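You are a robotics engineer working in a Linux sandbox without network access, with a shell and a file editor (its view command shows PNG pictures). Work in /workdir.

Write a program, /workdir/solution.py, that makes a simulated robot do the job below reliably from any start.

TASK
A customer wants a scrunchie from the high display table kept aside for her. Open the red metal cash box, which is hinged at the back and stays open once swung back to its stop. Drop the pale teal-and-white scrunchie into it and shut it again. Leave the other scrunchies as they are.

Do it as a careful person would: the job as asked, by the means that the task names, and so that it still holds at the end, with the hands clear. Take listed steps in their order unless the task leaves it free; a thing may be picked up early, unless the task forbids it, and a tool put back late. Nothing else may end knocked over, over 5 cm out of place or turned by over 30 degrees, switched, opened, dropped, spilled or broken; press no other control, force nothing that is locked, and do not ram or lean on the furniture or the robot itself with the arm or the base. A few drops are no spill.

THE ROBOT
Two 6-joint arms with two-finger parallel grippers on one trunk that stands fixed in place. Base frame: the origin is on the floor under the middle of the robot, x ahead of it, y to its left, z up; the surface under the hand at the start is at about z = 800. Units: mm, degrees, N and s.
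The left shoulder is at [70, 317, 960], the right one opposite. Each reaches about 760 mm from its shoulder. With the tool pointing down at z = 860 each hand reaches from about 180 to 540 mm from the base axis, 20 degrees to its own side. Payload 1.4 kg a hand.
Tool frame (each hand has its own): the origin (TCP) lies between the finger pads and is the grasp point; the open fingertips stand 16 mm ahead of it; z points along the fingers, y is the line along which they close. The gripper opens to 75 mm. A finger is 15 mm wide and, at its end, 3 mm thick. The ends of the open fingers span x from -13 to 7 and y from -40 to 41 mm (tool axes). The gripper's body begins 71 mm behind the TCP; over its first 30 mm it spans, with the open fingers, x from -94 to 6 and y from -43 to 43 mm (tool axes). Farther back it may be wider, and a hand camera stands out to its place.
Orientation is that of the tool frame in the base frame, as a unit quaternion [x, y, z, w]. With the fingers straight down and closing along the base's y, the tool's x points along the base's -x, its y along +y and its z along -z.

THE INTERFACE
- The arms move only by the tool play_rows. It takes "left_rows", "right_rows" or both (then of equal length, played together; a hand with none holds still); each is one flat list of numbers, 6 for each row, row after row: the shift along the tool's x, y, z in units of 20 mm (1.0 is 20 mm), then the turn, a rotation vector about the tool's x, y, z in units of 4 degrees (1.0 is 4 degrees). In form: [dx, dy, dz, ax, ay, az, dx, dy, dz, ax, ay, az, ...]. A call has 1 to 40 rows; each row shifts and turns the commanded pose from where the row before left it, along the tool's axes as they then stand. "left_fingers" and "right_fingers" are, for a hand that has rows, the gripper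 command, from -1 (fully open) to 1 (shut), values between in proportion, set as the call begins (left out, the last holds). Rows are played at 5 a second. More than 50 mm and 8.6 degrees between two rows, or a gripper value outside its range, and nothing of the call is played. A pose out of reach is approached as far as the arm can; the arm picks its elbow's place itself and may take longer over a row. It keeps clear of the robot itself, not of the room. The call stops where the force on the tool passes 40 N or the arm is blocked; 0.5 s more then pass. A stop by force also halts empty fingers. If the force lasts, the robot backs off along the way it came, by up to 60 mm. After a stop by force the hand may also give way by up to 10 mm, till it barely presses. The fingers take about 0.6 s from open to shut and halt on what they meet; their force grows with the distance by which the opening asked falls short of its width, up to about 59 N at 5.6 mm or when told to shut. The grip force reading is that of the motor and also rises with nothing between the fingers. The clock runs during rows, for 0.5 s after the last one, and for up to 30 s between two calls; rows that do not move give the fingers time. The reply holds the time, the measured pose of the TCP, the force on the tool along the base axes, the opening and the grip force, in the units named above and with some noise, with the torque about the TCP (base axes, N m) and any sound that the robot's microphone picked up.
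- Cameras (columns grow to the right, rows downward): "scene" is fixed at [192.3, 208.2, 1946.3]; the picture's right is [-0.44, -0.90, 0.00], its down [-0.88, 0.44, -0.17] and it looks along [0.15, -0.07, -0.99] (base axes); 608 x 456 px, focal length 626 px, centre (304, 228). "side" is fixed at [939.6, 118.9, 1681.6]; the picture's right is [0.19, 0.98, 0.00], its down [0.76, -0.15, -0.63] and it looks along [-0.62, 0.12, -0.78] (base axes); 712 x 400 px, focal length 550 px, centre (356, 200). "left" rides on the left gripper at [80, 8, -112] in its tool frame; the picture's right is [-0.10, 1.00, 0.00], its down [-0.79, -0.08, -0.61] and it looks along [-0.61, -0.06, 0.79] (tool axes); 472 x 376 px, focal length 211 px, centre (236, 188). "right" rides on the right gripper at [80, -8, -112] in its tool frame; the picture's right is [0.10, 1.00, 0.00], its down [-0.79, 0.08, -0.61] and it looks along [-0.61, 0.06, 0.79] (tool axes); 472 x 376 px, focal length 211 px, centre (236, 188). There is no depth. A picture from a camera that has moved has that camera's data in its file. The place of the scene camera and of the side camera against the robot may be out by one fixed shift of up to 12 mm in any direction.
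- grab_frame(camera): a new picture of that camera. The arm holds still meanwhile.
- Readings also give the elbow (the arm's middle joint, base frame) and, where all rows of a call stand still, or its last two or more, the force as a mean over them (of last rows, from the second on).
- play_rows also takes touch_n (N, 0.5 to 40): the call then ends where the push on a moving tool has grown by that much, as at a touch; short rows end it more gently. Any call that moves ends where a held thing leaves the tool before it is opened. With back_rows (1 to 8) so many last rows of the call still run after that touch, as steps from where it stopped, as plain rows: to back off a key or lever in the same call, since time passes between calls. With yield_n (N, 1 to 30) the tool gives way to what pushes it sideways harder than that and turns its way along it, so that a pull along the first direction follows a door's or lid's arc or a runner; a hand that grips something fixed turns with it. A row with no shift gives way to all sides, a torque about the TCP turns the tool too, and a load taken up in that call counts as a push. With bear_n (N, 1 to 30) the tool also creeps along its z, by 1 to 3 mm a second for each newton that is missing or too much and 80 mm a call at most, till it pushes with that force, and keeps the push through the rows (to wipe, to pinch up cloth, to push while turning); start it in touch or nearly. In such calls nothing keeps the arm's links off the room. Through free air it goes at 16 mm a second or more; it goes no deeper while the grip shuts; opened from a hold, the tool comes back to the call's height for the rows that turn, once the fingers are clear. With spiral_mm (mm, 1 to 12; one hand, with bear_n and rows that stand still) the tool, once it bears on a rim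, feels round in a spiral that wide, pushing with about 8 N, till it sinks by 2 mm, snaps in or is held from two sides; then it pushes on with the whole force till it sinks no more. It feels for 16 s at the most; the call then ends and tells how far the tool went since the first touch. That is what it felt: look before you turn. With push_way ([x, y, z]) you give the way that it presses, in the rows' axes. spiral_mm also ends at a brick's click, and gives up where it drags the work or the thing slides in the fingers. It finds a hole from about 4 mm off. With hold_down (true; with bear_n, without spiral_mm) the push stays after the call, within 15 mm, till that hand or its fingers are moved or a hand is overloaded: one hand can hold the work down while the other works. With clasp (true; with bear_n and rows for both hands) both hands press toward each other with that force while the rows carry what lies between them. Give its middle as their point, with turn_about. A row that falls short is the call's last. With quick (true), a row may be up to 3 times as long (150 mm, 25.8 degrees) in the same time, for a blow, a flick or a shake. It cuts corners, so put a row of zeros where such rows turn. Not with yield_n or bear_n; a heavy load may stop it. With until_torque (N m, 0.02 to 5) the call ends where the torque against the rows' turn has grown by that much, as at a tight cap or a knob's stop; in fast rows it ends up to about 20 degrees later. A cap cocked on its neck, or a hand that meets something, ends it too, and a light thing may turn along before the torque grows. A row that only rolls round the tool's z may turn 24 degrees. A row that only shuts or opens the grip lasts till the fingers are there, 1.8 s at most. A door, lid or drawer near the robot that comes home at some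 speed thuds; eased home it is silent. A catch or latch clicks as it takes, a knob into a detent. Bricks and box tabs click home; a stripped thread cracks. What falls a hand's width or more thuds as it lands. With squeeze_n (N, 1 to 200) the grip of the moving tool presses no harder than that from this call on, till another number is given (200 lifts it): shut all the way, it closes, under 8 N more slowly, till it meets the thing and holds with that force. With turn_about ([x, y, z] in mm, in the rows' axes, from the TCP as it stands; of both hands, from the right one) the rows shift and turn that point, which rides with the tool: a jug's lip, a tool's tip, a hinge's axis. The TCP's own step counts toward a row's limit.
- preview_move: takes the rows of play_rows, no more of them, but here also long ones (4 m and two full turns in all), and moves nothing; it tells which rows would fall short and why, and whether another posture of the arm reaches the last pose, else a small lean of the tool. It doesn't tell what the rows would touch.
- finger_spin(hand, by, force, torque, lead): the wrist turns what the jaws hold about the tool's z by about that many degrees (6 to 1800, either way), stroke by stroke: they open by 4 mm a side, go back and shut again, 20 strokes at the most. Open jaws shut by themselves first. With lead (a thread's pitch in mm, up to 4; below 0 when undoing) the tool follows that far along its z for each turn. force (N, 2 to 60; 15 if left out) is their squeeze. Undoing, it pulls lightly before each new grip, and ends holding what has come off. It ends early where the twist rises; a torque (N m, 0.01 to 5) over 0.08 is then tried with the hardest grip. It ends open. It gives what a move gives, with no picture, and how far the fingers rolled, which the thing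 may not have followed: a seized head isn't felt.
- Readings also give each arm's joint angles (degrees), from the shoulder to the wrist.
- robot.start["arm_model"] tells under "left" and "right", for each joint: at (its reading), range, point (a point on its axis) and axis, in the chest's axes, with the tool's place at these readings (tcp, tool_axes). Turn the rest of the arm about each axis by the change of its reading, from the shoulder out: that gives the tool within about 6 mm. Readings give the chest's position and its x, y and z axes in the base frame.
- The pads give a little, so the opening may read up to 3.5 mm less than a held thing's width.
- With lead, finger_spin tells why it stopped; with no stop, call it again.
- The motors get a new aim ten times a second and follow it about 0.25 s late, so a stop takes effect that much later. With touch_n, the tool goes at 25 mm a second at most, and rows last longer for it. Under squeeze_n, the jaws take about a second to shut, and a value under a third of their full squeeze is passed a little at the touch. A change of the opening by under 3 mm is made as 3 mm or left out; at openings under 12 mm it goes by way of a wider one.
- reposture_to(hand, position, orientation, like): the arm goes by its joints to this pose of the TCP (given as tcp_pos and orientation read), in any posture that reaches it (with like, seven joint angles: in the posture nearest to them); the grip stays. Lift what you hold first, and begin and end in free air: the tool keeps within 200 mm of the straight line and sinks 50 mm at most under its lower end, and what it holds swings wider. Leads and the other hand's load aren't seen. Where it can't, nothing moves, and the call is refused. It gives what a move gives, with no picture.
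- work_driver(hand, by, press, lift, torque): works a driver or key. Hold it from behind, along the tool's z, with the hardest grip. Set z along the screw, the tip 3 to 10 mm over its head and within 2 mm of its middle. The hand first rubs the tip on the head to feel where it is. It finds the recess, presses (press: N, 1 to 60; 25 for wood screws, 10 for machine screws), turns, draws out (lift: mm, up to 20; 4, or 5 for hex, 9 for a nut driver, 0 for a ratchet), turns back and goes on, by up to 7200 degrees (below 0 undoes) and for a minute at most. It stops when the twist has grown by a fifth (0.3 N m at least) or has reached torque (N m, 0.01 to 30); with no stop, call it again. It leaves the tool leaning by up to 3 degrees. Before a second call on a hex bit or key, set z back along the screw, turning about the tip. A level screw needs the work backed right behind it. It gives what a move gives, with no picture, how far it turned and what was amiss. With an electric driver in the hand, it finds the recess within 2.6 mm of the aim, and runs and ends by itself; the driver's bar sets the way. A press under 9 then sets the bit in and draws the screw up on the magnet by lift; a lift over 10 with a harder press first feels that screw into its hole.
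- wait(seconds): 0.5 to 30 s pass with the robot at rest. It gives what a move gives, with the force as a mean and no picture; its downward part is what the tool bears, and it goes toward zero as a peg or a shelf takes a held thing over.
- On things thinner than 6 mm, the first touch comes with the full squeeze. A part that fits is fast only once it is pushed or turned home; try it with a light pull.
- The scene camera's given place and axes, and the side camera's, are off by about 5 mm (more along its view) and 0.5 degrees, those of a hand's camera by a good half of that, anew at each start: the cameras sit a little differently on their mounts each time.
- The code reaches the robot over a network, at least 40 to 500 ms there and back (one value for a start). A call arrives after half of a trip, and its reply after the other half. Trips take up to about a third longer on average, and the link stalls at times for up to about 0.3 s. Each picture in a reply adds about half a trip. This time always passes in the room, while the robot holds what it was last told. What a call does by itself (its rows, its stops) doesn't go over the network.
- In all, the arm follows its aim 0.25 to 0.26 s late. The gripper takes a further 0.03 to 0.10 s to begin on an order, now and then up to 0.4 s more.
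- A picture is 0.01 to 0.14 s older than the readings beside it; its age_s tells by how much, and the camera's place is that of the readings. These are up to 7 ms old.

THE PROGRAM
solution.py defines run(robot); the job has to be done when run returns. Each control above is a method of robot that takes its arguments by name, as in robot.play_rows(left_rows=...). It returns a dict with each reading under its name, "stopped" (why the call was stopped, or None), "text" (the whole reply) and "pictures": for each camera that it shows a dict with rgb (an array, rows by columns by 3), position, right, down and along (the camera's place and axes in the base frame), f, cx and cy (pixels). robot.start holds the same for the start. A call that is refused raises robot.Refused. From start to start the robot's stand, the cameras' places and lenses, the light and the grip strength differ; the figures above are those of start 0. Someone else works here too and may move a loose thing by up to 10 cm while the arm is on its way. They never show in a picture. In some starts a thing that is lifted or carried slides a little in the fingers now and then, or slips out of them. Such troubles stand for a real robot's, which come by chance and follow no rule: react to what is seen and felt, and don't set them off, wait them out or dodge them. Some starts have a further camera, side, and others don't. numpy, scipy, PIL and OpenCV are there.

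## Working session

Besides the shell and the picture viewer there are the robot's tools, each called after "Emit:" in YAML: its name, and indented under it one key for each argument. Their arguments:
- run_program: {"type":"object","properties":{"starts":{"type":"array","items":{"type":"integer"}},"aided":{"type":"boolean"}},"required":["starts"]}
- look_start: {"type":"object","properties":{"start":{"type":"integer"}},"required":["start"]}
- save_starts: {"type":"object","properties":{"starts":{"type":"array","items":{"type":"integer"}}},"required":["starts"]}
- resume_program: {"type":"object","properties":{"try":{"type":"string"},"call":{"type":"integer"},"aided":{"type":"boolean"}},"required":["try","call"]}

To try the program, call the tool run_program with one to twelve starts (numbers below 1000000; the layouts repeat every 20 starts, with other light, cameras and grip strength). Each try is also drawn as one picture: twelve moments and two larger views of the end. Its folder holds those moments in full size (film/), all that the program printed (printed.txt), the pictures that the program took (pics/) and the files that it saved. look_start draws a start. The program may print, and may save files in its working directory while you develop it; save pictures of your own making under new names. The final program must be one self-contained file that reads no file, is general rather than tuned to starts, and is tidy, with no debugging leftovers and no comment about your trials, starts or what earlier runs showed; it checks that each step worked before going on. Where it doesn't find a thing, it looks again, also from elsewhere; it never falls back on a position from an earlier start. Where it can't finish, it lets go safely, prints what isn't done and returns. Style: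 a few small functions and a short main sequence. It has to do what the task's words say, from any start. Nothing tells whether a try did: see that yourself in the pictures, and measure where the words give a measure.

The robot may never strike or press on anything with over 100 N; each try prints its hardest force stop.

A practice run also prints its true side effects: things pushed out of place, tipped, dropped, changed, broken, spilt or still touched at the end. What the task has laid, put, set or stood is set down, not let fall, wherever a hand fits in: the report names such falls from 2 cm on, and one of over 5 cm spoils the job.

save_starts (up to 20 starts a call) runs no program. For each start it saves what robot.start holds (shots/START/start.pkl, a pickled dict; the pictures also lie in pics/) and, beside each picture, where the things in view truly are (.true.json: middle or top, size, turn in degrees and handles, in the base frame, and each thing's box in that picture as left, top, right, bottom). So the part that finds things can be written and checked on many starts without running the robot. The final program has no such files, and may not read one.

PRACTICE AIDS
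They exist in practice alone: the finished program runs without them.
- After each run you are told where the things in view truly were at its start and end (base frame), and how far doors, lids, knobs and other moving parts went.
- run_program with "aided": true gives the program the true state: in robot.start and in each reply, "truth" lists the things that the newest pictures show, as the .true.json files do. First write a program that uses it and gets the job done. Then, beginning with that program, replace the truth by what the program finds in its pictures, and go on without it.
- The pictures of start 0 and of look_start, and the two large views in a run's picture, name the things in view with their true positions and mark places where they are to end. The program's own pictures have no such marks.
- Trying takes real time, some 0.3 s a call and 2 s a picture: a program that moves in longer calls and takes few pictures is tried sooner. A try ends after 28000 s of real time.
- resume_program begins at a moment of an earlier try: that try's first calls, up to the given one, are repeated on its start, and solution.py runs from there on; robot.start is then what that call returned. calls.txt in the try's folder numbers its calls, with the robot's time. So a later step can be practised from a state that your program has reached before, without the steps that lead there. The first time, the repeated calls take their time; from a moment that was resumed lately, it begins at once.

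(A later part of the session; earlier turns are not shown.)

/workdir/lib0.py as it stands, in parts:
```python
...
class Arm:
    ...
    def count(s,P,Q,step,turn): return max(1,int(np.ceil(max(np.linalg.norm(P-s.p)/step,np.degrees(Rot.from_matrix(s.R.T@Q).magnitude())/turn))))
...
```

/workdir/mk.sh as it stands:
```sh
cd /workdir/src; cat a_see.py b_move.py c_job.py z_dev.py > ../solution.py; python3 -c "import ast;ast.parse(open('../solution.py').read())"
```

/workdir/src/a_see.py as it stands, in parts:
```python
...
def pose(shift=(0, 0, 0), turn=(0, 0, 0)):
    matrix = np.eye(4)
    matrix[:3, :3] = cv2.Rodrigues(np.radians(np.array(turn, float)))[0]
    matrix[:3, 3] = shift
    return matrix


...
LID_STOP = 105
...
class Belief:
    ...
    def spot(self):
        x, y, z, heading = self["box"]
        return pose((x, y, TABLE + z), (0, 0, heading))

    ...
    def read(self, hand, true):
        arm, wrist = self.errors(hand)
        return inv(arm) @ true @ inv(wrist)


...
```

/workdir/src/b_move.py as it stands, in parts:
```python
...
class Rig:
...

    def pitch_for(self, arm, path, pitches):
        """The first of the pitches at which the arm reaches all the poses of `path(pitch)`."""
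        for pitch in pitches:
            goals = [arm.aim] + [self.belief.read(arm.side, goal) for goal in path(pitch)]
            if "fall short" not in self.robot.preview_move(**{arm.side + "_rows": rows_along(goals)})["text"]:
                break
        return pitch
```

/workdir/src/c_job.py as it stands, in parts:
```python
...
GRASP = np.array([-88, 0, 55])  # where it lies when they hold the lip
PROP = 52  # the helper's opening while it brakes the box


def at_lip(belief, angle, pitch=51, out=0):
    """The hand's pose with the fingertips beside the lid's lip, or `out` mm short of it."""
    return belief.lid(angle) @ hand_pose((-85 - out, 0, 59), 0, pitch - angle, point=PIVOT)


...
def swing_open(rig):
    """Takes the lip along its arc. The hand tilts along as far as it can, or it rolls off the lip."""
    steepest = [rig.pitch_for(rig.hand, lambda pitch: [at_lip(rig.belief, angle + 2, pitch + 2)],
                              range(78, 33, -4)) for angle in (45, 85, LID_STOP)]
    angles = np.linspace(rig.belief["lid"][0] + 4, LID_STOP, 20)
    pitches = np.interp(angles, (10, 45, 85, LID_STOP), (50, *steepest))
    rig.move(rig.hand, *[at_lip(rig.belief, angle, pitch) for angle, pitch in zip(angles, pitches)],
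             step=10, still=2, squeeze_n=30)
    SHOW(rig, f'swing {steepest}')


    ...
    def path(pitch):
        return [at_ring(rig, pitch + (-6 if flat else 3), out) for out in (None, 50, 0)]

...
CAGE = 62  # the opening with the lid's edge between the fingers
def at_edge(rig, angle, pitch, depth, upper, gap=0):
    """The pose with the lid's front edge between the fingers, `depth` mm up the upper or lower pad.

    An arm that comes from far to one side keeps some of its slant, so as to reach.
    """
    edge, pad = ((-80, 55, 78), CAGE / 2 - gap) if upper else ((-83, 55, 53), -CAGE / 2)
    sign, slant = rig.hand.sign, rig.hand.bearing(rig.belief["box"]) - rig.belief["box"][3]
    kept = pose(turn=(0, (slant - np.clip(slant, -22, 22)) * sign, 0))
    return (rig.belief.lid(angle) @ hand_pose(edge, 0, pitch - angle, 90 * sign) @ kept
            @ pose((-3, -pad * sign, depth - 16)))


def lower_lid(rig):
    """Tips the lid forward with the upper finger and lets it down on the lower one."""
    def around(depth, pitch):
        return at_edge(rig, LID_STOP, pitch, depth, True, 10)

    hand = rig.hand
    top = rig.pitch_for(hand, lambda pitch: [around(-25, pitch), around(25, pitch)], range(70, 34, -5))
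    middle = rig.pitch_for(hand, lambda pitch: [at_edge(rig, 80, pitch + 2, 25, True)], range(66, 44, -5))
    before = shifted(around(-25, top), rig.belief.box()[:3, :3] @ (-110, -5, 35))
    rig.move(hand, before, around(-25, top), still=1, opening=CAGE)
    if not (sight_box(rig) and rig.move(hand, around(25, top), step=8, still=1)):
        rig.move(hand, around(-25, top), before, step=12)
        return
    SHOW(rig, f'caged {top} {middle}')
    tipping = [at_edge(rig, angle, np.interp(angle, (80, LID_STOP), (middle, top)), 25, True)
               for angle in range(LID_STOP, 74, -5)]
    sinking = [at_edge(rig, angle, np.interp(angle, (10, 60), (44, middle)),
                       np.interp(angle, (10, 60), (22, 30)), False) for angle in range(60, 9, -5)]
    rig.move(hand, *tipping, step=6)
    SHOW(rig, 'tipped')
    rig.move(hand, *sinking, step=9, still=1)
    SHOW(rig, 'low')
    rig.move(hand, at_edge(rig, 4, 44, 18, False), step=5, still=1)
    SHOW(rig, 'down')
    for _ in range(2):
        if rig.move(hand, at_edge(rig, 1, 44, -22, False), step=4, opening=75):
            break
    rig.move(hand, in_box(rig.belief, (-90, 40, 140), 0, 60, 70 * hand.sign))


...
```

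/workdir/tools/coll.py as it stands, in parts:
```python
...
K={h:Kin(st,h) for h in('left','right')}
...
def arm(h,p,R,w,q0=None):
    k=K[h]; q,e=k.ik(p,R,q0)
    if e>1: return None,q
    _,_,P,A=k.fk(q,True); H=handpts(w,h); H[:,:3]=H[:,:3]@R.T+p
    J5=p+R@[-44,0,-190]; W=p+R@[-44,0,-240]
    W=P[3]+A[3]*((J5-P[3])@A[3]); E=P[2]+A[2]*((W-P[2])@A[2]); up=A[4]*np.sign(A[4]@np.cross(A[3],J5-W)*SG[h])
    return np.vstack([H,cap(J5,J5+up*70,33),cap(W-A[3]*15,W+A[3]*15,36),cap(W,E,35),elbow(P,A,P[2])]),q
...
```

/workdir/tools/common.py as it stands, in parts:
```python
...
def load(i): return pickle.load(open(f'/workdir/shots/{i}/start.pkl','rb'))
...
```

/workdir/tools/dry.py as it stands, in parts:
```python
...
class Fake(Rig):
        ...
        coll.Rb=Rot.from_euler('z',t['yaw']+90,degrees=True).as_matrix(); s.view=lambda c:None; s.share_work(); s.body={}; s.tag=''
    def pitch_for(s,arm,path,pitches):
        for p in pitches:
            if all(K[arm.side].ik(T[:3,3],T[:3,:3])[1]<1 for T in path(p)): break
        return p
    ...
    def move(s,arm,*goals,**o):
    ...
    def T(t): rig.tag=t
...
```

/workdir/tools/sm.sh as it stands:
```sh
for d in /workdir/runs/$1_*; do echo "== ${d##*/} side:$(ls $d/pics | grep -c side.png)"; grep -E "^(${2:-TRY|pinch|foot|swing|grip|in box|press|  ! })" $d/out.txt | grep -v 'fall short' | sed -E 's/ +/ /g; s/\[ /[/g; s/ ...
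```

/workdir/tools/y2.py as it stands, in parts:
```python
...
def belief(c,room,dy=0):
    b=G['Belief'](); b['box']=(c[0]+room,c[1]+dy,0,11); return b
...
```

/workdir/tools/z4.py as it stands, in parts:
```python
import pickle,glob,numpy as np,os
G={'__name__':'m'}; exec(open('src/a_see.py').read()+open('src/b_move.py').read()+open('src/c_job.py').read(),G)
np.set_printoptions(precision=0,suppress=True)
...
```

```bash
cd /workdir/src; cp a_see.py a_see_v18.py; cp b_move.py b_move_v18.py; cp c_job.py c_job_v18.py; python3 - <<'E'
def rep(f,a,b):
    s=open(f).read(); assert s.count(a)==1,(f,a,s.count(a)); open(f,'w').write(s.replace(a,b))
rep('b_move.py','''    def pitch_for(self, arm, path, pitches):
        """The first of the pitches at which the arm reaches all the poses of `path(pitch)`."""
        for pitch in pitches:
            goals = [arm.aim] + [self.belief.read(arm.side, goal) for goal in path(pitch)]
''','''    def pitch_for(self, arm, path, pitches, spare=0):
        """The first of the pitches at which the arm reaches `spare` mm beyond the poses of `path(pitch)`."""
        beyond = pose(self.belief.spot()[:3, 0] * spare)
        for pitch in pitches:
            goals = [arm.aim] + [self.belief.read(arm.side, beyond @ goal) for goal in path(pitch)]
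''')
rep('c_job.py','''PROP = 52  # the helper's opening while it brakes the box
''','''PROP = 52  # the helper's opening while it brakes the box
SPARE = {"left": 15, "right": 55}  # reach left unused in the swing; the right elbow has the stands before it
''')
rep('c_job.py','''    """Takes the lip along its arc. The hand tilts along as far as it can, or it rolls off the lip."""
    steepest = [rig.pitch_for(rig.hand, lambda pitch: [at_lip(rig.belief, angle + 2, pitch + 2)],
                              range(78, 33, -4)) for angle in (45, 85, LID_STOP)]
    angles = np.linspace(rig.belief["lid"][0] + 4, LID_STOP, 20)
''','''    """Takes the lip along its arc, with the hand tilting along as far as it can.

    A hand that lags too much would roll off the lip, so it leaves the lid past its balance.
    """
    steepest = [rig.pitch_for(rig.hand, lambda pitch: [at_lip(rig.belief, angle, pitch)], range(78, 33, -4),
                              SPARE[rig.hand.side]) for angle in (45, 85, LID_STOP)]
    angles = np.linspace(rig.belief["lid"][0] + 4, min(LID_STOP, steepest[-1] + 56), 20)
''')
rep('c_job.py','''((-80, 55, 78), CAGE / 2 - gap) if upper else ((-83, 55, 53), -CAGE / 2)''','''((-80, 58, 78), CAGE / 2 - gap) if upper else ((-83, 58, 53), -CAGE / 2)''')
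rep('c_job.py','np.clip(slant, -22, 22)','np.clip(slant, -28, 28)')
rep('c_job.py','''[around(-25, pitch), around(25, pitch)], range(70, 34, -5))''','''[around(-25, pitch), around(25, pitch)], range(70, 39, -5), 15)''')
rep('c_job.py','''[at_edge(rig, 80, pitch + 2, 25, True)], range(66, 44, -5))''','''[at_edge(rig, 80, pitch, 25, True)], range(66, 44, -5), 15)''')
rep('../tools/dry.py','''    def pitch_for(s,arm,path,pitches):
        for p in pitches:
            if all(K[arm.side].ik(T[:3,3],T[:3,:3])[1]<1 for T in path(p)): break''','''    def pitch_for(s,arm,path,pitches,spare=0):
        for p in pitches:
            if all(K[arm.side].ik(T[:3,3]+s.belief.spot()[:3,0]*spare,T[:3,:3])[1]<1 for T in path(p)): break''')
E
cd ../tools; time python3 dry.py 55 0 1 2>&1 | cut -c1-150
```

```text
START 55 right
  aside   l {} el>99 j5 59..81 j7 -38..-2
  aside   r {'pole': 33, 'bag': 17} el>101 j5 58..82 j7 -5..9
  lookout r {'pole': 43} el>86 j5 68..85 j7 7..52
  lookout r {'pole': 41} el>91 j5 70..82 j7 -5..7
  look    r {'pole': 36, 'bag': 23} el>56 j5 69..78 j7 1..48
  look    r {'bag': 37} el>63 j5 71..74 j7 45..46
  look    r {'pole': 41} el>38 j5 75..85 j7 47..51
  look    r {'pole': 42} el>48 j5 77..80 j7 48..50
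  lip     r {} el>73 j5 26..65 j7 49..56
  lift    r {} el>92 j5 35..44 j7 47..48
  way     l {} el>105 j5 60..83 j7 -41..8
  way     l {} el>90 j5 45..54 j7 -29..-1
  way     l {'other': 37} el>91 j5 -31..40 j7 -17..80
   wall pitch 25
  wall    l {'table': -2, 'other': 20} el>86 j5 -31..-29 j7 80..81
  wall    l {'table': 5, 'other': 29} el>90 j5 -31..83 j7 -41..81
  swing   r {} el>92 j5 44..45 j7 47..48
  swing   r {'pole': 16} el>53 j5 47..71 j7 30..47
   # swing [66, 42, 34]
  look    r {'pole': 28} el>56 j5 47..77 j7 31..48
     UNREACH [-87.  15. 229.] [ 17.  35.  42.  88. 107.  49.] 1.2
  look    r {'pole': 42, 'UNREACH': -1} el>46 j5 79..85 j7 49..49
  look    r {'pole': 37, 'bag': 38} el>59 j5 74..82 j7 -5..42
   ring 38 15.293291130256282 -85.0
  locate  r {} el>59 j5 33..78 j7 -78..-7
  locate  r {'pole': 42} el>61 j5 30..32 j7 -84..-80
  pick    r {'tray': -2} el>48 j5 26..30 j7 -83..-81
  carry   r {'bag': 43} el>52 j5 26..69 j7 -82..-34
   rest [ 5. 20. 30.]
  lay     r {'bag': 43} el>58 j5 55..64 j7 -35..-34
  lay     r {'bag': 43, 'rim': 36} el>68 j5 48..51 j7 -36..-35
  lay     r {'pole': 43, 'bag': 43, 'rim': 20} el>71 j5 43..45 j7 -36..-36
   # laid
  lay     r {'bag': 43, 'rim': 26} el>62 j5 45..61 j7 -36..-34
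  look    r {'pole': 40} el>51 j5 65..77 j7 -22..48
  shut    r {'pole': 24} el>46 j5 36..78 j7 -59..38
  shut    r {'pole': 16} el>37 j5 37..39 j7 -61..-60
   # caged 40 51
  shut    r {'pole': 17} el>41 j5 35..51 j7 -60..-50
   # tipped
  shut    r {'pole': 41} el>52 j5 15..51 j7 -49..-43
   # low
  shut    r {} el>98 j5 12..14 j7 -43..-42
   # down
  shut    r {} el>101 j5 14..16 j7 -41..-39
  shut    r {} el>67 j5 32..62 j7 -29..-11
  look    r {'pole': 42} el>55 j5 66..77 j7 -1..48
  press   r {'pole': 31} el>62 j5 53..72 j7 44..47
     UNREACH [-65.  -0. 229.] [ 13.  37.  40.  88. 104.  45.] 4.6
  press   r {'pole': 28, 'UNREACH': -1} el>49 j5 55..82 j7 45..45
  press   r {'pole': 31, 'bag': 23, 'hat': 33} el>55 j5 75..83 j7 -5..38
START 0 left
  aside   l {} el>99 j5 58..81 j7 -55..-38
  aside   r {} el>108 j5 57..82 j7 -6..-2
  lookout l {} el>86 j5 68..85 j7 -52..-8
  lookout l {} el>89 j5 70..81 j7 -38..-13
  look    l {} el>103 j5 65..79 j7 -30..40
  look    l {'bag': 37, 'hat': 40} el>99 j5 66..67 j7 43..46
  look    l {} el>103 j5 65..66 j7 34..42
  look    l {} el>105 j5 65..65 j7 37..40
  lip     l {'plat': 36} el>115 j5 22..58 j7 43..60
  lift    l {'bag': 44} el>119 j5 24..34 j7 35..44
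  way     r {} el>112 j5 60..79 j7 -2..8
  way     r {} el>109 j5 43..55 j7 11..19
  way     r {'pole': 36, 'bag': 7, 'hb': 38, 'plat': 37, 'other': 37} el>115 j5 -43..32 j7 27..102
   wall pitch 25
  wall    r {'pole': 22, 'bag': 35, 'hb': 8, 'plat': 29, 'table': -2, 'other': 20} el>121 j5 -47..-45 j7 99..101
  wall    r {'pole': 27, 'bag': 7, 'hb': 13, 'plat': 29, 'table': 5, 'other': 29} el>108 j5 -46..82 j7 -5..102
  swing   l {} el>123 j5 35..40 j7 37..45
  swing   l {} el>46 j5 44..84 j7 24..43
   # swing [78, 74, 66]
  look    l {} el>52 j5 65..75 j7 25..40
  look    l {} el>96 j5 68..75 j7 41..41
  look    l {} el>99 j5 75..81 j7 -38..35
   ring 73 11.0 0.0
  locate  l {} el>67 j5 78..80 j7 -32..-13
  locate  l {} el>69 j5 79..80 j7 -9..-0
  pick    l {'tray': 12} el>64 j5 60..81 j7 -0..-0
  carry   l {} el>69 j5 63..79 j7 2..31
   rest [ 5. 20.  4.]
  lay     l {} el>102 j5 44..58 j7 30..31
  lay     l {'lid': 43} el>113 j5 35..39 j7 29..30
  lay     l {'lid': 31} el>117 j5 29..32 j7 29..29
   # laid
  lay     l {'lid': 41} el>107 j5 32..50 j7 29..30
  look    l {} el>105 j5 53..65 j7 32..40
  shut    l {} el>68 j5 66..75 j7 -67..28
  shut    l {} el>70 j5 61..67 j7 -68..-67
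   # caged 70 66
  shut    l {} el>77 j5 53..60 j7 -67..-61
   # tipped
  shut    l {} el>102 j5 9..53 j7 -61..-48
   # low
  shut    l {} el>153 j5 5..7 j7 -48..-47
   # down
  shut    l {} el>154 j5 11..18 j7 -44..-40
  shut    l {} el>126 j5 30..49 j7 -31..-18
  look    l {} el>105 j5 52..65 j7 -8..40
  press   l {} el>108 j5 41..61 j7 39..40
  press   l {} el>89 j5 44..76 j7 39..40
  press   l {} el>94 j5 75..81 j7 -38..35
START 1 left
  aside   l {} el>99 j5 61..81 j7 -59..-38
  aside   r {} el>99 j5 60..82 j7 -6..-2
  lookout l {} el>86 j5 68..85 j7 -52..-8
  lookout l {} el>89 j5 70..81 j7 -38..-13
  look    l {} el>99 j5 61..78 j7 -30..22
  look    l {'bag': 37} el>94 j5 61..62 j7 25..28
  look    l {} el>97 j5 60..61 j7 15..24
  look    l {} el>99 j5 60..61 j7 19..22
  lip     l {'plat': 39} el>110 j5 10..51 j7 23..32
  lift    l {} el>123 j5 20..31 j7 24..25
  way     r {} el>112 j5 60..79 j7 -2..8
  way     r {} el>95 j5 44..56 j7 10..20
  way     r {'plat': 38, 'other': 37} el>102 j5 -35..33 j7 29..104
   wall pitch 25
  wall    r {'plat': 33, 'table': -2, 'other': 20} el>105 j5 -37..-36 j7 100..102
  wall    r {'plat': 33, 'table': 5, 'other': 29} el>95 j5 -37..82 j7 -5..104
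  swing   l {} el>124 j5 31..31 j7 24..24
  swing   l {} el>42 j5 37..78 j7 14..24
   # swing [78, 66, 54]
  look    l {} el>56 j5 56..61 j7 14..22
  look    l {} el>90 j5 63..70 j7 22..22
  look    l {} el>94 j5 70..81 j7 -38..17
   ring 63 11.0 0.0
  locate  l {} el>56 j5 72..78 j7 -33..-18
  locate  l {} el>59 j5 69..72 j7 -16..-8
  pick    l {'tray': 12} el>57 j5 53..71 j7 -8..-7
  carry   l {} el>63 j5 50..69 j7 -5..18
   rest [ 5. 20.  5.]
  lay     l {} el>102 j5 30..45 j7 17..18
  lay     l {} el>114 j5 22..26 j7 17..17
  lay     l {} el>116 j5 16..19 j7 16..16
   # laid
  lay     l {} el>109 j5 19..36 j7 17..17
  look    l {} el>99 j5 42..61 j7 18..22
  shut    l {} el>52 j5 62..69 j7 -75..10
  shut    l {} el>55 j5 61..66 j7 -76..-76
   # caged 65 66
  shut    l {} el>61 j5 54..59 j7 -76..-73
   # tipped
  shut    l {} el>88 j5 -2..54 j7 -72..-68
   # low
  shut    l {} el>149 j5 -6..-4 j7 -67..-67
   # down
  shut    l {} el>152 j5 -2..3 j7 -66..-64
  shut    l {} el>125 j5 17..40 j7 -55..-41
  look    l {} el>99 j5 44..61 j7 -30..22
  press   l {} el>101 j5 39..57 j7 22..22
  press   l {} el>81 j5 41..73 j7 22..23
  press   l {} el>86 j5 72..81 j7 -38..19
real	0m41.751s
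user	0m40.676s
sys	0m1.143s
```

```bash
cd /workdir; sh mk.sh
```

```text
(no output)
```

Emit:
run_program:
  starts: [55,155,175,255]
  aided: true

```text
start 55: the program ran to its end; ended at 164 s after 126 calls; force stops 0; side effects: none; picture: runs/069_start55/film.png
truly, at the start (base frame, mm): scrunchie middle [736.0, -116.0, 971.0], turned -55.0 degrees; cash box middle [545.0, -251.0, 826.0], turned -124.0 degrees; cash box lid middle [543.0, -250.0, 876.0], turned to -0.0 degrees (shut 0.0, open 105.0); quilted handbag middle [410.0, -425.0, 880.0], turned 55.0 degrees; woven shoulder bag middle [366.0, -400.0, 1072.0], turned 55.0 degrees; zip pouch middle [288.0, -572.0, 857.0], turned 55.0 degrees; scrunchie middle [729.0, -69.0, 943.0], turned -155.0 degrees; scrunchie middle [777.0, -163.0, 943.0], turned 55.0 degrees; sweater on a hanger middle [737.0, 559.0, 941.0], turned 41.0 degrees; pedestal tray middle [796.0, -91.0, 873.0], turned 55.0 degrees; sweater on a hanger middle [767.0, 525.0, 941.0], turned 41.0 degrees; sweater on a hanger middle [797.0, 490.0, 941.0], turned 41.0 degrees; visor middle [451.0, -673.0, 836.0], turned 51.0 degrees
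truly, at the end (base frame, mm): scrunchie middle [569.0, -255.0, 817.0], turned -114.0 degrees; cash box middle [542.0, -249.0, 826.0], turned -123.0 degrees; woven shoulder bag middle [366.0, -400.0, 1072.0], turned 55.0 degrees; quilted handbag middle [410.0, -425.0, 880.0], turned 55.0 degrees; trucker cap middle [426.0, -410.0, 1292.0], turned 65.0 degrees; cash box lid middle [540.0, -248.0, 876.0], turned to -0.0 degrees (shut 0.0, open 105.0); zip pouch middle [288.0, -572.0, 857.0], turned 55.0 degrees
truly, parts that move: cash box lid turns from 0 (shut) to 105 (open) degrees: -0 at the start, -0 to 105 on the way, -0 at the end
Done.

start 155: the program ran to its end; ended at 216 s after 147 calls; force stops 0; side effects: none; picture: runs/069_start155/film.png
truly, at the start (base frame, mm): scrunchie middle [736.0, -116.0, 971.0], turned -55.0 degrees; cash box middle [545.0, -251.0, 826.0], turned -124.0 degrees; cash box lid middle [543.0, -250.0, 876.0], turned to -0.0 degrees (shut 0.0, open 105.0); quilted handbag middle [410.0, -425.0, 880.0], turned 55.0 degrees; woven shoulder bag middle [366.0, -400.0, 1072.0], turned 55.0 degrees; zip pouch middle [288.0, -572.0, 857.0], turned 55.0 degrees; scrunchie middle [729.0, -69.0, 943.0], turned -155.0 degrees; scrunchie middle [777.0, -163.0, 943.0], turned 55.0 degrees; sweater on a hanger middle [737.0, 559.0, 941.0], turned 41.0 degrees; pedestal tray middle [796.0, -91.0, 873.0], turned 55.0 degrees; sweater on a hanger middle [767.0, 525.0, 941.0], turned 41.0 degrees; sweater on a hanger middle [797.0, 490.0, 941.0], turned 41.0 degrees; visor middle [451.0, -673.0, 836.0], turned 51.0 degrees
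truly, at the end (base frame, mm): scrunchie middle [580.0, -243.0, 817.0], turned -108.0 degrees; cash box middle [545.0, -251.0, 826.0], turned -123.0 degrees; woven shoulder bag middle [366.0, -400.0, 1072.0], turned 55.0 degrees; quilted handbag middle [410.0, -425.0, 880.0], turned 55.0 degrees; cash box lid middle [544.0, -250.0, 876.0], turned to -0.0 degrees (shut 0.0, open 105.0); trucker cap middle [426.0, -410.0, 1292.0], turned 65.0 degrees; zip pouch middle [288.0, -572.0, 857.0], turned 55.0 degrees
truly, parts that move: cash box lid turns from 0 (shut) to 105 (open) degrees: -0 at the start, -0 to 105 on the way, -0 at the end
Done.

start 175: the program ran to its end; ended at 203 s after 161 calls; force stops 0; side effects: none; picture: runs/069_start175/film.png
truly, at the start (base frame, mm): scrunchie middle [736.0, -116.0, 971.0], turned -55.0 degrees; cash box middle [545.0, -251.0, 826.0], turned -124.0 degrees; cash box lid middle [543.0, -250.0, 876.0], turned to -0.0 degrees (shut 0.0, open 105.0); quilted handbag middle [410.0, -425.0, 880.0], turned 55.0 degrees; woven shoulder bag middle [366.0, -400.0, 1072.0], turned 55.0 degrees; zip pouch middle [288.0, -572.0, 857.0], turned 55.0 degrees; scrunchie middle [729.0, -69.0, 943.0], turned -155.0 degrees; scrunchie middle [777.0, -163.0, 943.0], turned 55.0 degrees; sweater on a hanger middle [737.0, 559.0, 941.0], turned 41.0 degrees; pedestal tray middle [796.0, -91.0, 873.0], turned 55.0 degrees; sweater on a hanger middle [767.0, 525.0, 941.0], turned 41.0 degrees; sweater on a hanger middle [797.0, 490.0, 941.0], turned 41.0 degrees; visor middle [451.0, -673.0, 836.0], turned 51.0 degrees
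truly, at the end (base frame, mm): scrunchie middle [583.0, -241.0, 817.0], turned -108.0 degrees; cash box middle [550.0, -245.0, 827.0], turned -122.0 degrees; woven shoulder bag middle [366.0, -400.0, 1072.0], turned 55.0 degrees; quilted handbag middle [410.0, -425.0, 880.0], turned 55.0 degrees; trucker cap middle [426.0, -410.0, 1292.0], turned 65.0 degrees; zip pouch middle [288.0, -572.0, 857.0], turned 55.0 degrees; cash box lid middle [548.0, -243.0, 876.0], turned to -0.0 degrees (shut 0.0, open 105.0)
truly, parts that move: cash box lid turns from 0 (shut) to 105 (open) degrees: -0 at the start, -0 to 105 on the way, -0 at the end
Done.

start 255: the program ran to its end; ended at 194 s after 148 calls; force stops 0; side effects: none; picture: runs/069_start255/film.png
truly, at the start (base frame, mm): scrunchie middle [736.0, -116.0, 971.0], turned -55.0 degrees; cash box middle [545.0, -251.0, 826.0], turned -124.0 degrees; cash box lid middle [543.0, -250.0, 876.0], turned to -0.0 degrees (shut 0.0, open 105.0); quilted handbag middle [410.0, -425.0, 880.0], turned 55.0 degrees; woven shoulder bag middle [366.0, -400.0, 1072.0], turned 55.0 degrees; zip pouch middle [288.0, -572.0, 857.0], turned 55.0 degrees; scrunchie middle [729.0, -69.0, 943.0], turned -155.0 degrees; scrunchie middle [777.0, -163.0, 943.0], turned 55.0 degrees; sweater on a hanger middle [737.0, 559.0, 941.0], turned 41.0 degrees; pedestal tray middle [796.0, -91.0, 873.0], turned 55.0 degrees; sweater on a hanger middle [767.0, 525.0, 941.0], turned 41.0 degrees; sweater on a hanger middle [797.0, 490.0, 941.0], turned 41.0 degrees; visor middle [451.0, -673.0, 836.0], turned 51.0 degrees
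truly, at the end (base frame, mm): scrunchie middle [578.0, -250.0, 817.0], turned -107.0 degrees; cash box middle [547.0, -252.0, 826.0], turned -124.0 degrees; woven shoulder bag middle [366.0, -400.0, 1072.0], turned 55.0 degrees; quilted handbag middle [410.0, -425.0, 880.0], turned 55.0 degrees; trucker cap middle [426.0, -410.0, 1292.0], turned 65.0 degrees; zip pouch middle [288.0, -572.0, 857.0], turned 55.0 degrees; cash box lid middle [545.0, -250.0, 876.0], turned to -0.0 degrees (shut 0.0, open 105.0)
truly, parts that move: cash box lid turns from 0 (shut) to 105 (open) degrees: -0 at the start, -0 to 105 on the way, -0 at the end
Done.
```

```bash
cd /workdir; sh tools/sm.sh 069 "TRY|pinch|foot|swing|grip|down|laid|caged|tipped|in box|press|  ! " 120
```

```text
== 069_start155 side:3
TRY open the cash box|pinch 69.7 [-85.2 -0.5 56.1]|foot False 0.2|foot False 0.2|foot False 0.2|foot True 12.0|foot True 16.1|swing [70, 42, 34] box [3.6 0.2 1. ] 0.0 0 lid 91.0|TRY put the teal scrunchie into it|down [1.8 5.3 0.7] [-9.2 -3.7 -1.3]|grip 14.7|laid box [3.6 0.1 1. ] 0.0 0 lid 105.0|in box 0.170 0.001|TRY shut the cash box|caged 40 56 box [3.6 0.1 1. ] 0.0 0 lid 105.0|tipped box [3.6 0.1 1. ] 0.0 0 lid 73.8|down box [3.6 0.1 1. ] 0.0 0 lid 3.1| ! 142 heard: click|
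== 069_start175 side:3
TRY open the cash box|pinch 69.8 [-86.5 -0.8 53.8]|foot False 0.1|foot False 0.1|foot False 0.1|foot False 0.2|foot False 0.2|foot False 0.2|foot False 0.2|foot False 0.2|foot False 0.2|foot True 20.1|foot True 18.3| ! 86 stopped in row 39 (right hand): the held thing left the tool; the commanded pose is now the measured|swing [66, 42, 34] box [2.8 8.1 1. ] 1.0 0 lid 105.0|TRY put the teal scrunchie into it|down [0.7 3.6 1.8] [-8.5 -2.5 -2.1]|grip 17.9|laid box [3.1 8. 1. ] 1.0 0 lid 105.0|in box 0.156 0.001|TRY shut the cash box|caged 40 51 box [3. 8.1 1. ] 1.0 0 lid 105.0|tipped box [3. 8.1 1. ] 1.0 0 lid 77.1|down box [2.4 8.9 1. ] 1.0 0 lid 6.6| ! 156 heard: click| ! 160 right hand OOR: row 3 (row 3: joint 4 at its end (1 is at the shoulder); short by 8.0 mm and 0.0 deg|
== 069_start255 side:3
TRY open the cash box|pinch 69.8 [-85. -0.7 55.7]|foot False 0.2|foot False 0.2|foot False 0.2|foot True 12.4|foot True 16.1| ! 70 stopped in row 40 (right hand): the held thing left the tool; the commanded pose is now the measured|swing [70, 46, 34] box [3. 1. 1.] 0.0 0 lid 105.0|TRY put the teal scrunchie into it|down [2.6 4. 1.2] [-8.8 -3.6 -2.1]|grip 17.6|laid box [3. 1. 1.] 0.0 0 lid 105.0|in box 0.171 0.001|TRY shut the cash box|caged 40 51 box [3.8 1.5 1. ] 0.0 0 lid 105.0|tipped box [3. 0.9 1. ] 0.0 0 lid 81.3|down box [3.8 1.5 1. ] 0.0 0 lid 7.8| ! 143 heard: click|
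== 069_start55 side:3
TRY open the cash box|pinch 69.6 [-84. 0.5 57.4]|foot True 9.4|foot True 9.4|foot True 15.1| ! 52 stopped in row 39 (right hand): the held thing left the tool; the commanded pose is now the measured|swing [70, 42, 34] box [-0.6 0.8 1. ] 0.0 0 lid 105.0|TRY put the teal scrunchie into it|down [0.6 3.7 0.7] [-7.8 -2. -2.1]|grip 18.6|laid box [-0.6 0.8 1. ] 0.0 0 lid 105.0|in box 0.168 0.001|TRY shut the cash box|caged 40 56 box [-0.6 0.8 1. ] 0.0 1 lid 105.0|tipped box [-0.6 0.8 1. ] 0.0 0 lid 80.0|down box [-0.6 0.8 1. ] 0.0 0 lid 7.5| ! 121 heard: click|
```

```bash
cd /workdir; grep -h "^swing" runs/069_*/out.txt | sed -E 's/ +/ /g'; python3 - <<'E'
import pickle,numpy as np
for s,c in ((55,52),(175,86),(255,70)):
    L=pickle.load(open(f'runs/069_start{s}/log.pkl','rb'))
    for k in (c,c+1):
        print(s,k,L[k]['text'].split('\n')[0][:200], L[k]['right_tcp_pos'],L[k]['right_elbow'],L[k]['right_width'])
E
sed -n 50,55p runs/069_start55/calls.txt
```

```text
swing [70, 42, 34] r [ 85.5 -3.5 226.8] F[-0.9 -0.6 1.3] w69.5 box [3.6 0.2 1. ] 0.0 0 lid 91.0
swing [66, 42, 34] r [ 83.3 -0.5 224.7] F[5.8 7.2 4.5] w15.7 box [2.8 8.1 1. ] 1.0 0 lid 105.0
swing [70, 46, 34] r [ 86.7 -0.8 219.2] F[-6.2 -6.8 -4.4] w15.8 box [3. 1. 1.] 0.0 0 lid 105.0
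swing [70, 42, 34] r [ 79.1 1. 225.9] F[-1.8 -1.5 -1.6] w10.6 box [-0.6 0.8 1. ] 0.0 0 lid 105.0
55 52 time: 57.6 [604.2, -282.4, 1045.4] [216.9, -275.1, 1185.0] 10.6
55 53 time: 58.6 [604.2, -282.5, 1045.5] [216.9, -275.1, 1185.0] 0.0
175 86 time: 108.2 [611.7, -284.9, 1044.1] [222.9, -274.0, 1181.1] 15.7
175 87 time: 109.0 [611.7, -284.4, 1043.7] [222.9, -274.0, 1181.1] 0.0
255 70 time: 94.3 [612.4, -293.6, 1037.8] [234.9, -276.9, 1172.1] 15.8
255 71 time: 95.1 [612.3, -293.4, 1038.0] [235.1, -277.0, 1173.0] 0.0
50 47.8 s preview_move
51 48.1 s preview_move
52 57.6 s play_rows
53 58.6 s play_rows
54 61.1 s play_rows
55 62.8 s play_rows
```

View /workdir/runs/069_start255/film.png

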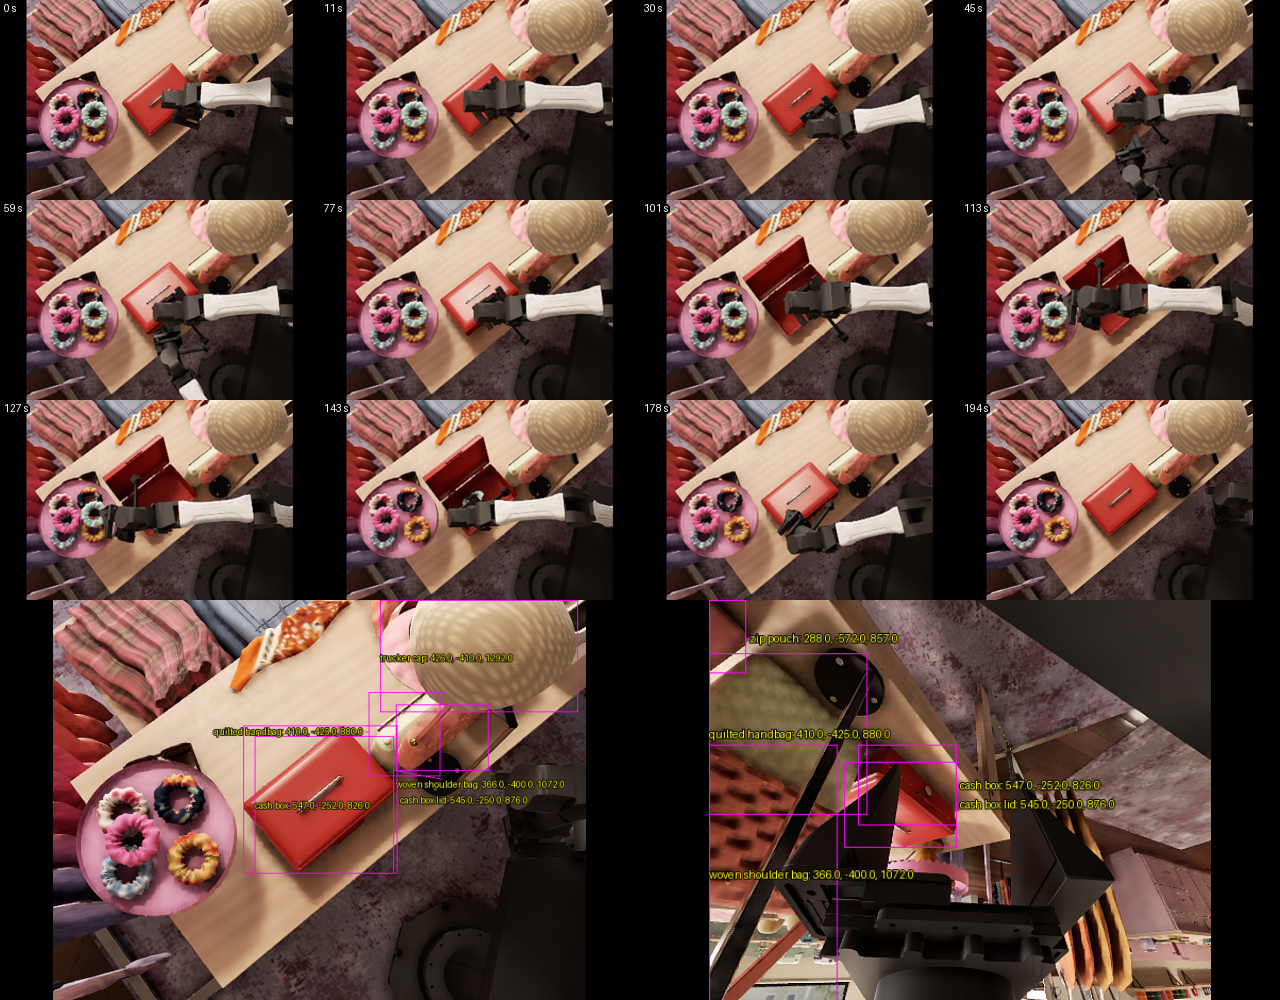

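```bash
cd /workdir/src; python3 - <<'E'
def rep(f,a,b):
    s=open(f).read(); assert s.count(a)==1,(f,a,s.count(a)); open(f,'w').write(s.replace(a,b))
rep('c_job.py','''    angles = np.linspace(rig.belief["lid"][0] + 4, min(LID_STOP, steepest[-1] + 56), 20)
    pitches = np.interp(angles, (10, 45, 85, LID_STOP), (50, *steepest))
    rig.move(rig.hand, *[at_lip(rig.belief, angle, pitch) for angle, pitch in zip(angles, pitches)],
             step=10, still=2, squeeze_n=30)
''','''    angles = np.linspace(rig.belief["lid"][0] + 3, LID_STOP, 37)
    pitches = np.interp(angles, (10, 45, 85, LID_STOP), (50, *steepest))
    rig.move(rig.hand, *[at_lip(rig.belief, angle, pitch) for angle, pitch in zip(angles, pitches)
                         if angle < max(90, pitch + 42)], step=10, still=2, squeeze_n=30)
''')
rep('c_job.py','''    A hand that lags too much would roll off the lip, so it leaves the lid past its balance.
''','''    A hand that lags too much would roll off the lip; it stops short, and the lid sinks to its stop.
''')
E
cd ..; sh mk.sh
```

```text
(no output)
```

Emit:
run_program:
  starts: [0,1,2,4,5,6]
  aided: true

```text
start 0: the program ran to its end; ended at 192 s after 122 calls; force stops 1, the hardest at 40 N; side effects: none; picture: runs/070_start0/film.png
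truly, at the start (base frame, mm): scrunchie middle [426.0, 403.0, 971.0], turned -10.0 degrees; cash box middle [386.0, 172.0, 826.0], turned -79.0 degrees; zip pouch middle [432.0, -236.0, 857.0], turned 100.0 degrees; shoe riser middle [444.0, -478.0, 828.0], turned 100.0 degrees; sneaker middle [445.0, -483.0, 904.0], turned 94.0 degrees; scrunchie middle [387.0, 432.0, 943.0], turned -110.0 degrees; scrunchie middle [418.0, 531.0, 943.0], turned -160.0 degrees; quilted handbag middle [414.0, -46.0, 880.0], turned 100.0 degrees; woven shoulder bag middle [365.0, -59.0, 1072.0], turned 100.0 degrees; pedestal tray middle [451.0, 463.0, 873.0], turned 100.0 degrees; scrunchie middle [456.0, 492.0, 971.0], turned -60.0 degrees; visor middle [618.0, -192.0, 836.0], turned 96.0 degrees; sneaker middle [585.0, -471.0, 848.0], turned 92.0 degrees; sweater on a hanger middle [85.0, 871.0, 941.0], turned 86.0 degrees; sweater on a hanger middle [40.0, 875.0, 941.0], turned 86.0 degrees; scrunchie middle [488.0, 398.0, 943.0], turned 100.0 degrees
truly, at the end (base frame, mm): scrunchie middle [384.0, 225.0, 817.0], turned -10.0 degrees; cash box middle [385.0, 173.0, 827.0], turned -79.0 degrees; scrunchie middle [387.0, 432.0, 943.0], turned -110.0 degrees; scrunchie middle [418.0, 531.0, 943.0], turned -160.0 degrees; woven shoulder bag middle [365.0, -59.0, 1072.0], turned 100.0 degrees; scrunchie middle [456.0, 492.0, 971.0], turned -60.0 degrees; pedestal tray middle [451.0, 463.0, 873.0], turned 100.0 degrees; zip pouch middle [432.0, -236.0, 857.0], turned 100.0 degrees; scrunchie middle [488.0, 399.0, 943.0], turned 100.0 degrees; scrunchie middle [514.0, 495.0, 943.0], turned 150.0 degrees; quilted handbag middle [414.0, -46.0, 880.0], turned 100.0 degrees;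 sneaker middle [445.0, -483.0, 904.0], turned 94.0 degrees; shoe riser middle [444.0, -478.0, 828.0], turned 100.0 degrees; trucker cap middle [414.0, -24.0, 1292.0], turned 110.0 degrees; cash box lid middle [383.0, 173.0, 876.0], turned to -0.0 degrees (shut 0.0, open 105.0); sweater on a hanger middle [85.0, 871.0, 941.0], turned 86.0 degrees
truly, parts that move: cash box lid turns from 0 (shut) to 105 (open) degrees: -0 at the start, -0 to 105 on the way, -0 at the end
Done.

start 1: the program ran to its end; ended at 185 s after 132 calls; force stops 1, the hardest at 40 N; side effects: none; picture: runs/070_start1/film.png
truly, at the start (base frame, mm): scrunchie middle [497.0, 473.0, 971.0], turned -10.0 degrees; cash box middle [457.0, 243.0, 826.0], turned -79.0 degrees; shoe riser middle [515.0, -407.0, 828.0], turned 100.0 degrees; sneaker middle [516.0, -412.0, 904.0], turned 94.0 degrees; zip pouch middle [503.0, -165.0, 857.0], turned 100.0 degrees; sneaker middle [656.0, -400.0, 848.0], turned 92.0 degrees; scrunchie middle [458.0, 502.0, 943.0], turned -110.0 degrees; scrunchie middle [489.0, 601.0, 943.0], turned -160.0 degrees; sweater on a hanger middle [156.0, 942.0, 941.0], turned 86.0 degrees; sweater on a hanger middle [111.0, 945.0, 941.0], turned 86.0 degrees; quilted handbag middle [484.0, 25.0, 880.0], turned 100.0 degrees; sweater on a hanger middle [65.0, 949.0, 941.0], turned 86.0 degrees; visor middle [689.0, -121.0, 836.0], turned 96.0 degrees; woven shoulder bag middle [436.0, 11.0, 1072.0], turned 100.0 degrees; pedestal tray middle [521.0, 534.0, 873.0], turned 100.0 degrees; scrunchie middle [526.0, 563.0, 971.0], turned -60.0 degrees
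truly, at the end (base frame, mm): scrunchie middle [441.0, 294.0, 817.0], turned -5.0 degrees; cash box middle [442.0, 242.0, 827.0], turned -79.0 degrees; scrunchie middle [458.0, 502.0, 943.0], turned -110.0 degrees; scrunchie middle [489.0, 601.0, 943.0], turned -160.0 degrees; scrunchie middle [526.0, 563.0, 971.0], turned -60.0 degrees; woven shoulder bag middle [436.0, 11.0, 1072.0], turned 100.0 degrees; pedestal tray middle [521.0, 534.0, 873.0], turned 100.0 degrees; scrunchie middle [559.0, 469.0, 943.0], turned 100.0 degrees; cash box lid middle [440.0, 242.0, 876.0], turned to -0.0 degrees (shut 0.0, open 105.0); zip pouch middle [503.0, -165.0, 857.0], turned 100.0 degrees; scrunchie middle [585.0, 565.0, 943.0], turned 150.0 degrees; sneaker middle [516.0, -412.0, 904.0], turned 94.0 degrees; shoe riser middle [515.0, -407.0, 828.0], turned 100.0 degrees; quilted handbag middle [484.0, 25.0, 880.0], turned 100.0 degrees
truly, parts that move: cash box lid turns from 0 (shut) to 105 (open) degrees: -0 at the start, -0 to 105 on the way, -0 at the end
Done.

start 2: the program ran to its end; ended at 206 s after 117 calls; force stops 0; side effects: none; picture: runs/070_start2/film.png
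truly, at the start (base frame, mm): scrunchie middle [461.0, 438.0, 971.0], turned -10.0 degrees; cash box middle [422.0, 208.0, 826.0], turned -79.0 degrees; zip pouch middle [467.0, -201.0, 857.0], turned 100.0 degrees; shoe riser middle [479.0, -443.0, 828.0], turned 100.0 degrees; sneaker middle [480.0, -448.0, 904.0], turned 94.0 degrees; scrunchie middle [423.0, 467.0, 943.0], turned -110.0 degrees; scrunchie middle [454.0, 566.0, 943.0], turned -160.0 degrees; quilted handbag middle [449.0, -10.0, 880.0], turned 100.0 degrees; woven shoulder bag middle [401.0, -24.0, 1072.0], turned 100.0 degrees; pedestal tray middle [486.0, 498.0, 873.0], turned 100.0 degrees; scrunchie middle [491.0, 528.0, 971.0], turned -60.0 degrees; sneaker middle [620.0, -436.0, 848.0], turned 92.0 degrees; sweater on a hanger middle [121.0, 907.0, 941.0], turned 86.0 degrees; visor middle [654.0, -157.0, 836.0], turned 96.0 degrees; sweater on a hanger middle [75.0, 910.0, 941.0], turned 86.0 degrees; scrunchie middle [523.0, 434.0, 943.0], turned 100.0 degrees
truly, at the end (base frame, mm): scrunchie middle [423.0, 254.0, 817.0], turned -14.0 degrees; cash box middle [423.0, 207.0, 826.0], turned -79.0 degrees; scrunchie middle [422.0, 467.0, 943.0], turned -110.0 degrees; scrunchie middle [454.0, 566.0, 943.0], turned -160.0 degrees; woven shoulder bag middle [401.0, -24.0, 1072.0], turned 100.0 degrees; scrunchie middle [491.0, 528.0, 971.0], turned -60.0 degrees; pedestal tray middle [486.0, 498.0, 873.0], turned 100.0 degrees; zip pouch middle [467.0, -201.0, 857.0], turned 100.0 degrees; scrunchie middle [523.0, 434.0, 943.0], turned 100.0 degrees; scrunchie middle [550.0, 530.0, 943.0], turned 150.0 degrees; sneaker middle [480.0, -448.0, 904.0], turned 94.0 degrees; cash box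 lid middle [421.0, 207.0, 876.0], turned to -0.0 degrees (shut 0.0, open 105.0); quilted handbag middle [450.0, -13.0, 880.0], turned 100.0 degrees; shoe riser middle [479.0, -443.0, 828.0], turned 100.0 degrees; trucker cap middle [450.0, 12.0, 1292.0], turned 110.0 degrees
truly, parts that move: cash box lid turns from 0 (shut) to 105 (open) degrees: -0 at the start, -0 to 105 on the way, -0 at the end
Done.

start 4: the program ran to its end; ended at 289 s after 183 calls; force stops 0; side effects: none; picture: runs/070_start4/film.png
truly, at the start (base frame, mm): scrunchie middle [497.0, 473.0, 971.0], turned -10.0 degrees; cash box middle [457.0, 243.0, 826.0], turned -79.0 degrees; shoe riser middle [515.0, -407.0, 828.0], turned 100.0 degrees; sneaker middle [516.0, -412.0, 904.0], turned 94.0 degrees; zip pouch middle [503.0, -165.0, 857.0], turned 100.0 degrees; sneaker middle [656.0, -400.0, 848.0], turned 92.0 degrees; scrunchie middle [458.0, 502.0, 943.0], turned -110.0 degrees; scrunchie middle [489.0, 601.0, 943.0], turned -160.0 degrees; sweater on a hanger middle [156.0, 942.0, 941.0], turned 86.0 degrees; sweater on a hanger middle [111.0, 945.0, 941.0], turned 86.0 degrees; quilted handbag middle [484.0, 25.0, 880.0], turned 100.0 degrees; visor middle [689.0, -121.0, 836.0], turned 96.0 degrees; pedestal tray middle [521.0, 534.0, 873.0], turned 100.0 degrees; sweater on a hanger middle [65.0, 949.0, 941.0], turned 86.0 degrees; woven shoulder bag middle [436.0, 11.0, 1072.0], turned 100.0 degrees; scrunchie middle [526.0, 563.0, 971.0], turned -60.0 degrees
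truly, at the end (base frame, mm): scrunchie middle [447.0, 290.0, 817.0], turned -6.0 degrees; cash box middle [450.0, 242.0, 827.0], turned -78.0 degrees; scrunchie middle [458.0, 502.0, 943.0], turned -110.0 degrees; scrunchie middle [489.0, 601.0, 943.0], turned -160.0 degrees; scrunchie middle [526.0, 563.0, 971.0], turned -60.0 degrees; woven shoulder bag middle [436.0, 11.0, 1072.0], turned 100.0 degrees; pedestal tray middle [521.0, 534.0, 873.0], turned 100.0 degrees; zip pouch middle [503.0, -165.0, 857.0], turned 100.0 degrees; scrunchie middle [558.0, 469.0, 943.0], turned 100.0 degrees; cash box lid middle [448.0, 242.0, 876.0], turned to -0.0 degrees (shut 0.0, open 105.0); sneaker middle [516.0, -412.0, 904.0], turned 94.0 degrees; shoe riser middle [515.0, -407.0, 828.0], turned 100.0 degrees; scrunchie middle [585.0, 565.0, 943.0], turned 150.0 degrees; quilted handbag middle [485.0, 22.0, 880.0], turned 100.0 degrees; trucker cap middle [485.0, 47.0, 1292.0], turned 110.0 degrees
truly, parts that move: cash box lid turns from 0 (shut) to 105 (open) degrees: -0 at the start, -0 to 105 on the way, -0 at the end
Done.

start 5: the program ran to its end; ended at 177 s after 120 calls; force stops 0; side effects: none; picture: runs/070_start5/film.png
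truly, at the start (base frame, mm): scrunchie middle [461.0, 438.0, 971.0], turned -10.0 degrees; cash box middle [422.0, 208.0, 826.0], turned -79.0 degrees; zip pouch middle [467.0, -201.0, 857.0], turned 100.0 degrees; shoe riser middle [479.0, -443.0, 828.0], turned 100.0 degrees; sneaker middle [480.0, -448.0, 904.0], turned 94.0 degrees; scrunchie middle [423.0, 467.0, 943.0], turned -110.0 degrees; scrunchie middle [454.0, 566.0, 943.0], turned -160.0 degrees; quilted handbag middle [449.0, -10.0, 880.0], turned 100.0 degrees; woven shoulder bag middle [401.0, -24.0, 1072.0], turned 100.0 degrees; pedestal tray middle [486.0, 498.0, 873.0], turned 100.0 degrees; scrunchie middle [491.0, 528.0, 971.0], turned -60.0 degrees; sneaker middle [620.0, -436.0, 848.0], turned 92.0 degrees; visor middle [654.0, -157.0, 836.0], turned 96.0 degrees; sweater on a hanger middle [121.0, 907.0, 941.0], turned 86.0 degrees; scrunchie middle [523.0, 434.0, 943.0], turned 100.0 degrees; sweater on a hanger middle [75.0, 910.0, 941.0], turned 86.0 degrees
truly, at the end (base frame, mm): scrunchie middle [427.0, 254.0, 817.0], turned -11.0 degrees; cash box middle [429.0, 208.0, 827.0], turned -78.0 degrees; scrunchie middle [423.0, 467.0, 943.0], turned -110.0 degrees; scrunchie middle [454.0, 566.0, 943.0], turned -160.0 degrees; scrunchie middle [491.0, 528.0, 971.0], turned -60.0 degrees; woven shoulder bag middle [401.0, -24.0, 1072.0], turned 100.0 degrees; pedestal tray middle [486.0, 498.0, 873.0], turned 100.0 degrees; zip pouch middle [467.0, -201.0, 857.0], turned 100.0 degrees; scrunchie middle [523.0, 434.0, 943.0], turned 100.0 degrees; scrunchie middle [550.0, 530.0, 943.0], turned 150.0 degrees; sneaker middle [480.0, -448.0, 904.0], turned 94.0 degrees; shoe riser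 middle [479.0, -443.0, 828.0], turned 100.0 degrees; cash box lid middle [427.0, 208.0, 876.0], turned to -0.0 degrees (shut 0.0, open 105.0); quilted handbag middle [449.0, -12.0, 880.0], turned 100.0 degrees; trucker cap middle [450.0, 12.0, 1292.0], turned 110.0 degrees
truly, parts that move: cash box lid turns from 0 (shut) to 105 (open) degrees: -0 at the start, -0 to 105 on the way, -0 at the end
Done.

start 6: the program ran to its end; ended at 183 s after 131 calls; force stops 0; side effects: float box lid was changed; picture: runs/070_start6/film.png
truly, at the start (base frame, mm): scrunchie middle [426.0, 403.0, 971.0], turned -10.0 degrees; cash box middle [386.0, 172.0, 826.0], turned -79.0 degrees; zip pouch middle [432.0, -236.0, 857.0], turned 100.0 degrees; shoe riser middle [444.0, -478.0, 828.0], turned 100.0 degrees; sneaker middle [445.0, -483.0, 904.0], turned 94.0 degrees; scrunchie middle [387.0, 432.0, 943.0], turned -110.0 degrees; scrunchie middle [418.0, 531.0, 943.0], turned -160.0 degrees; quilted handbag middle [414.0, -46.0, 880.0], turned 100.0 degrees; woven shoulder bag middle [365.0, -59.0, 1072.0], turned 100.0 degrees; pedestal tray middle [451.0, 463.0, 873.0], turned 100.0 degrees; scrunchie middle [456.0, 492.0, 971.0], turned -60.0 degrees; visor middle [618.0, -192.0, 836.0], turned 96.0 degrees; sneaker middle [585.0, -471.0, 848.0], turned 92.0 degrees; sweater on a hanger middle [85.0, 871.0, 941.0], turned 86.0 degrees; scrunchie middle [488.0, 398.0, 943.0], turned 100.0 degrees; scrunchie middle [514.0, 495.0, 943.0], turned 150.0 degrees
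truly, at the end (base frame, mm): scrunchie middle [426.0, 403.0, 971.0], turned -10.0 degrees; cash box middle [398.0, 176.0, 827.0], turned -77.0 degrees; scrunchie middle [387.0, 432.0, 943.0], turned -110.0 degrees; scrunchie middle [418.0, 531.0, 943.0], turned -160.0 degrees; scrunchie middle [456.0, 492.0, 971.0], turned -60.0 degrees; woven shoulder bag middle [365.0, -59.0, 1072.0], turned 100.0 degrees; pedestal tray middle [451.0, 463.0, 873.0], turned 100.0 degrees; zip pouch middle [432.0, -236.0, 857.0], turned 100.0 degrees; scrunchie middle [488.0, 398.0, 943.0], turned 100.0 degrees; scrunchie middle [514.0, 495.0, 943.0], turned 150.0 degrees; quilted handbag middle [414.0, -46.0, 880.0], turned 100.0 degrees; sneaker middle [445.0, -483.0, 904.0], turned 94.0 degrees; shoe riser middle [444.0, -478.0, 828.0], turned 100.0 degrees; trucker cap middle [414.0, -24.0, 1292.0], turned 110.0 degrees; cash box lid middle [525.0, 204.0, 934.0], turned to 105.0 degrees (shut 0.0, open 105.0)
truly, parts that move: cash box lid turns from 0 (shut) to 105 (open) degrees: -0 at the start, -0 to 105 on the way, 105 at the end
Not done: put the teal scrunchie into it, shut the cash box
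```

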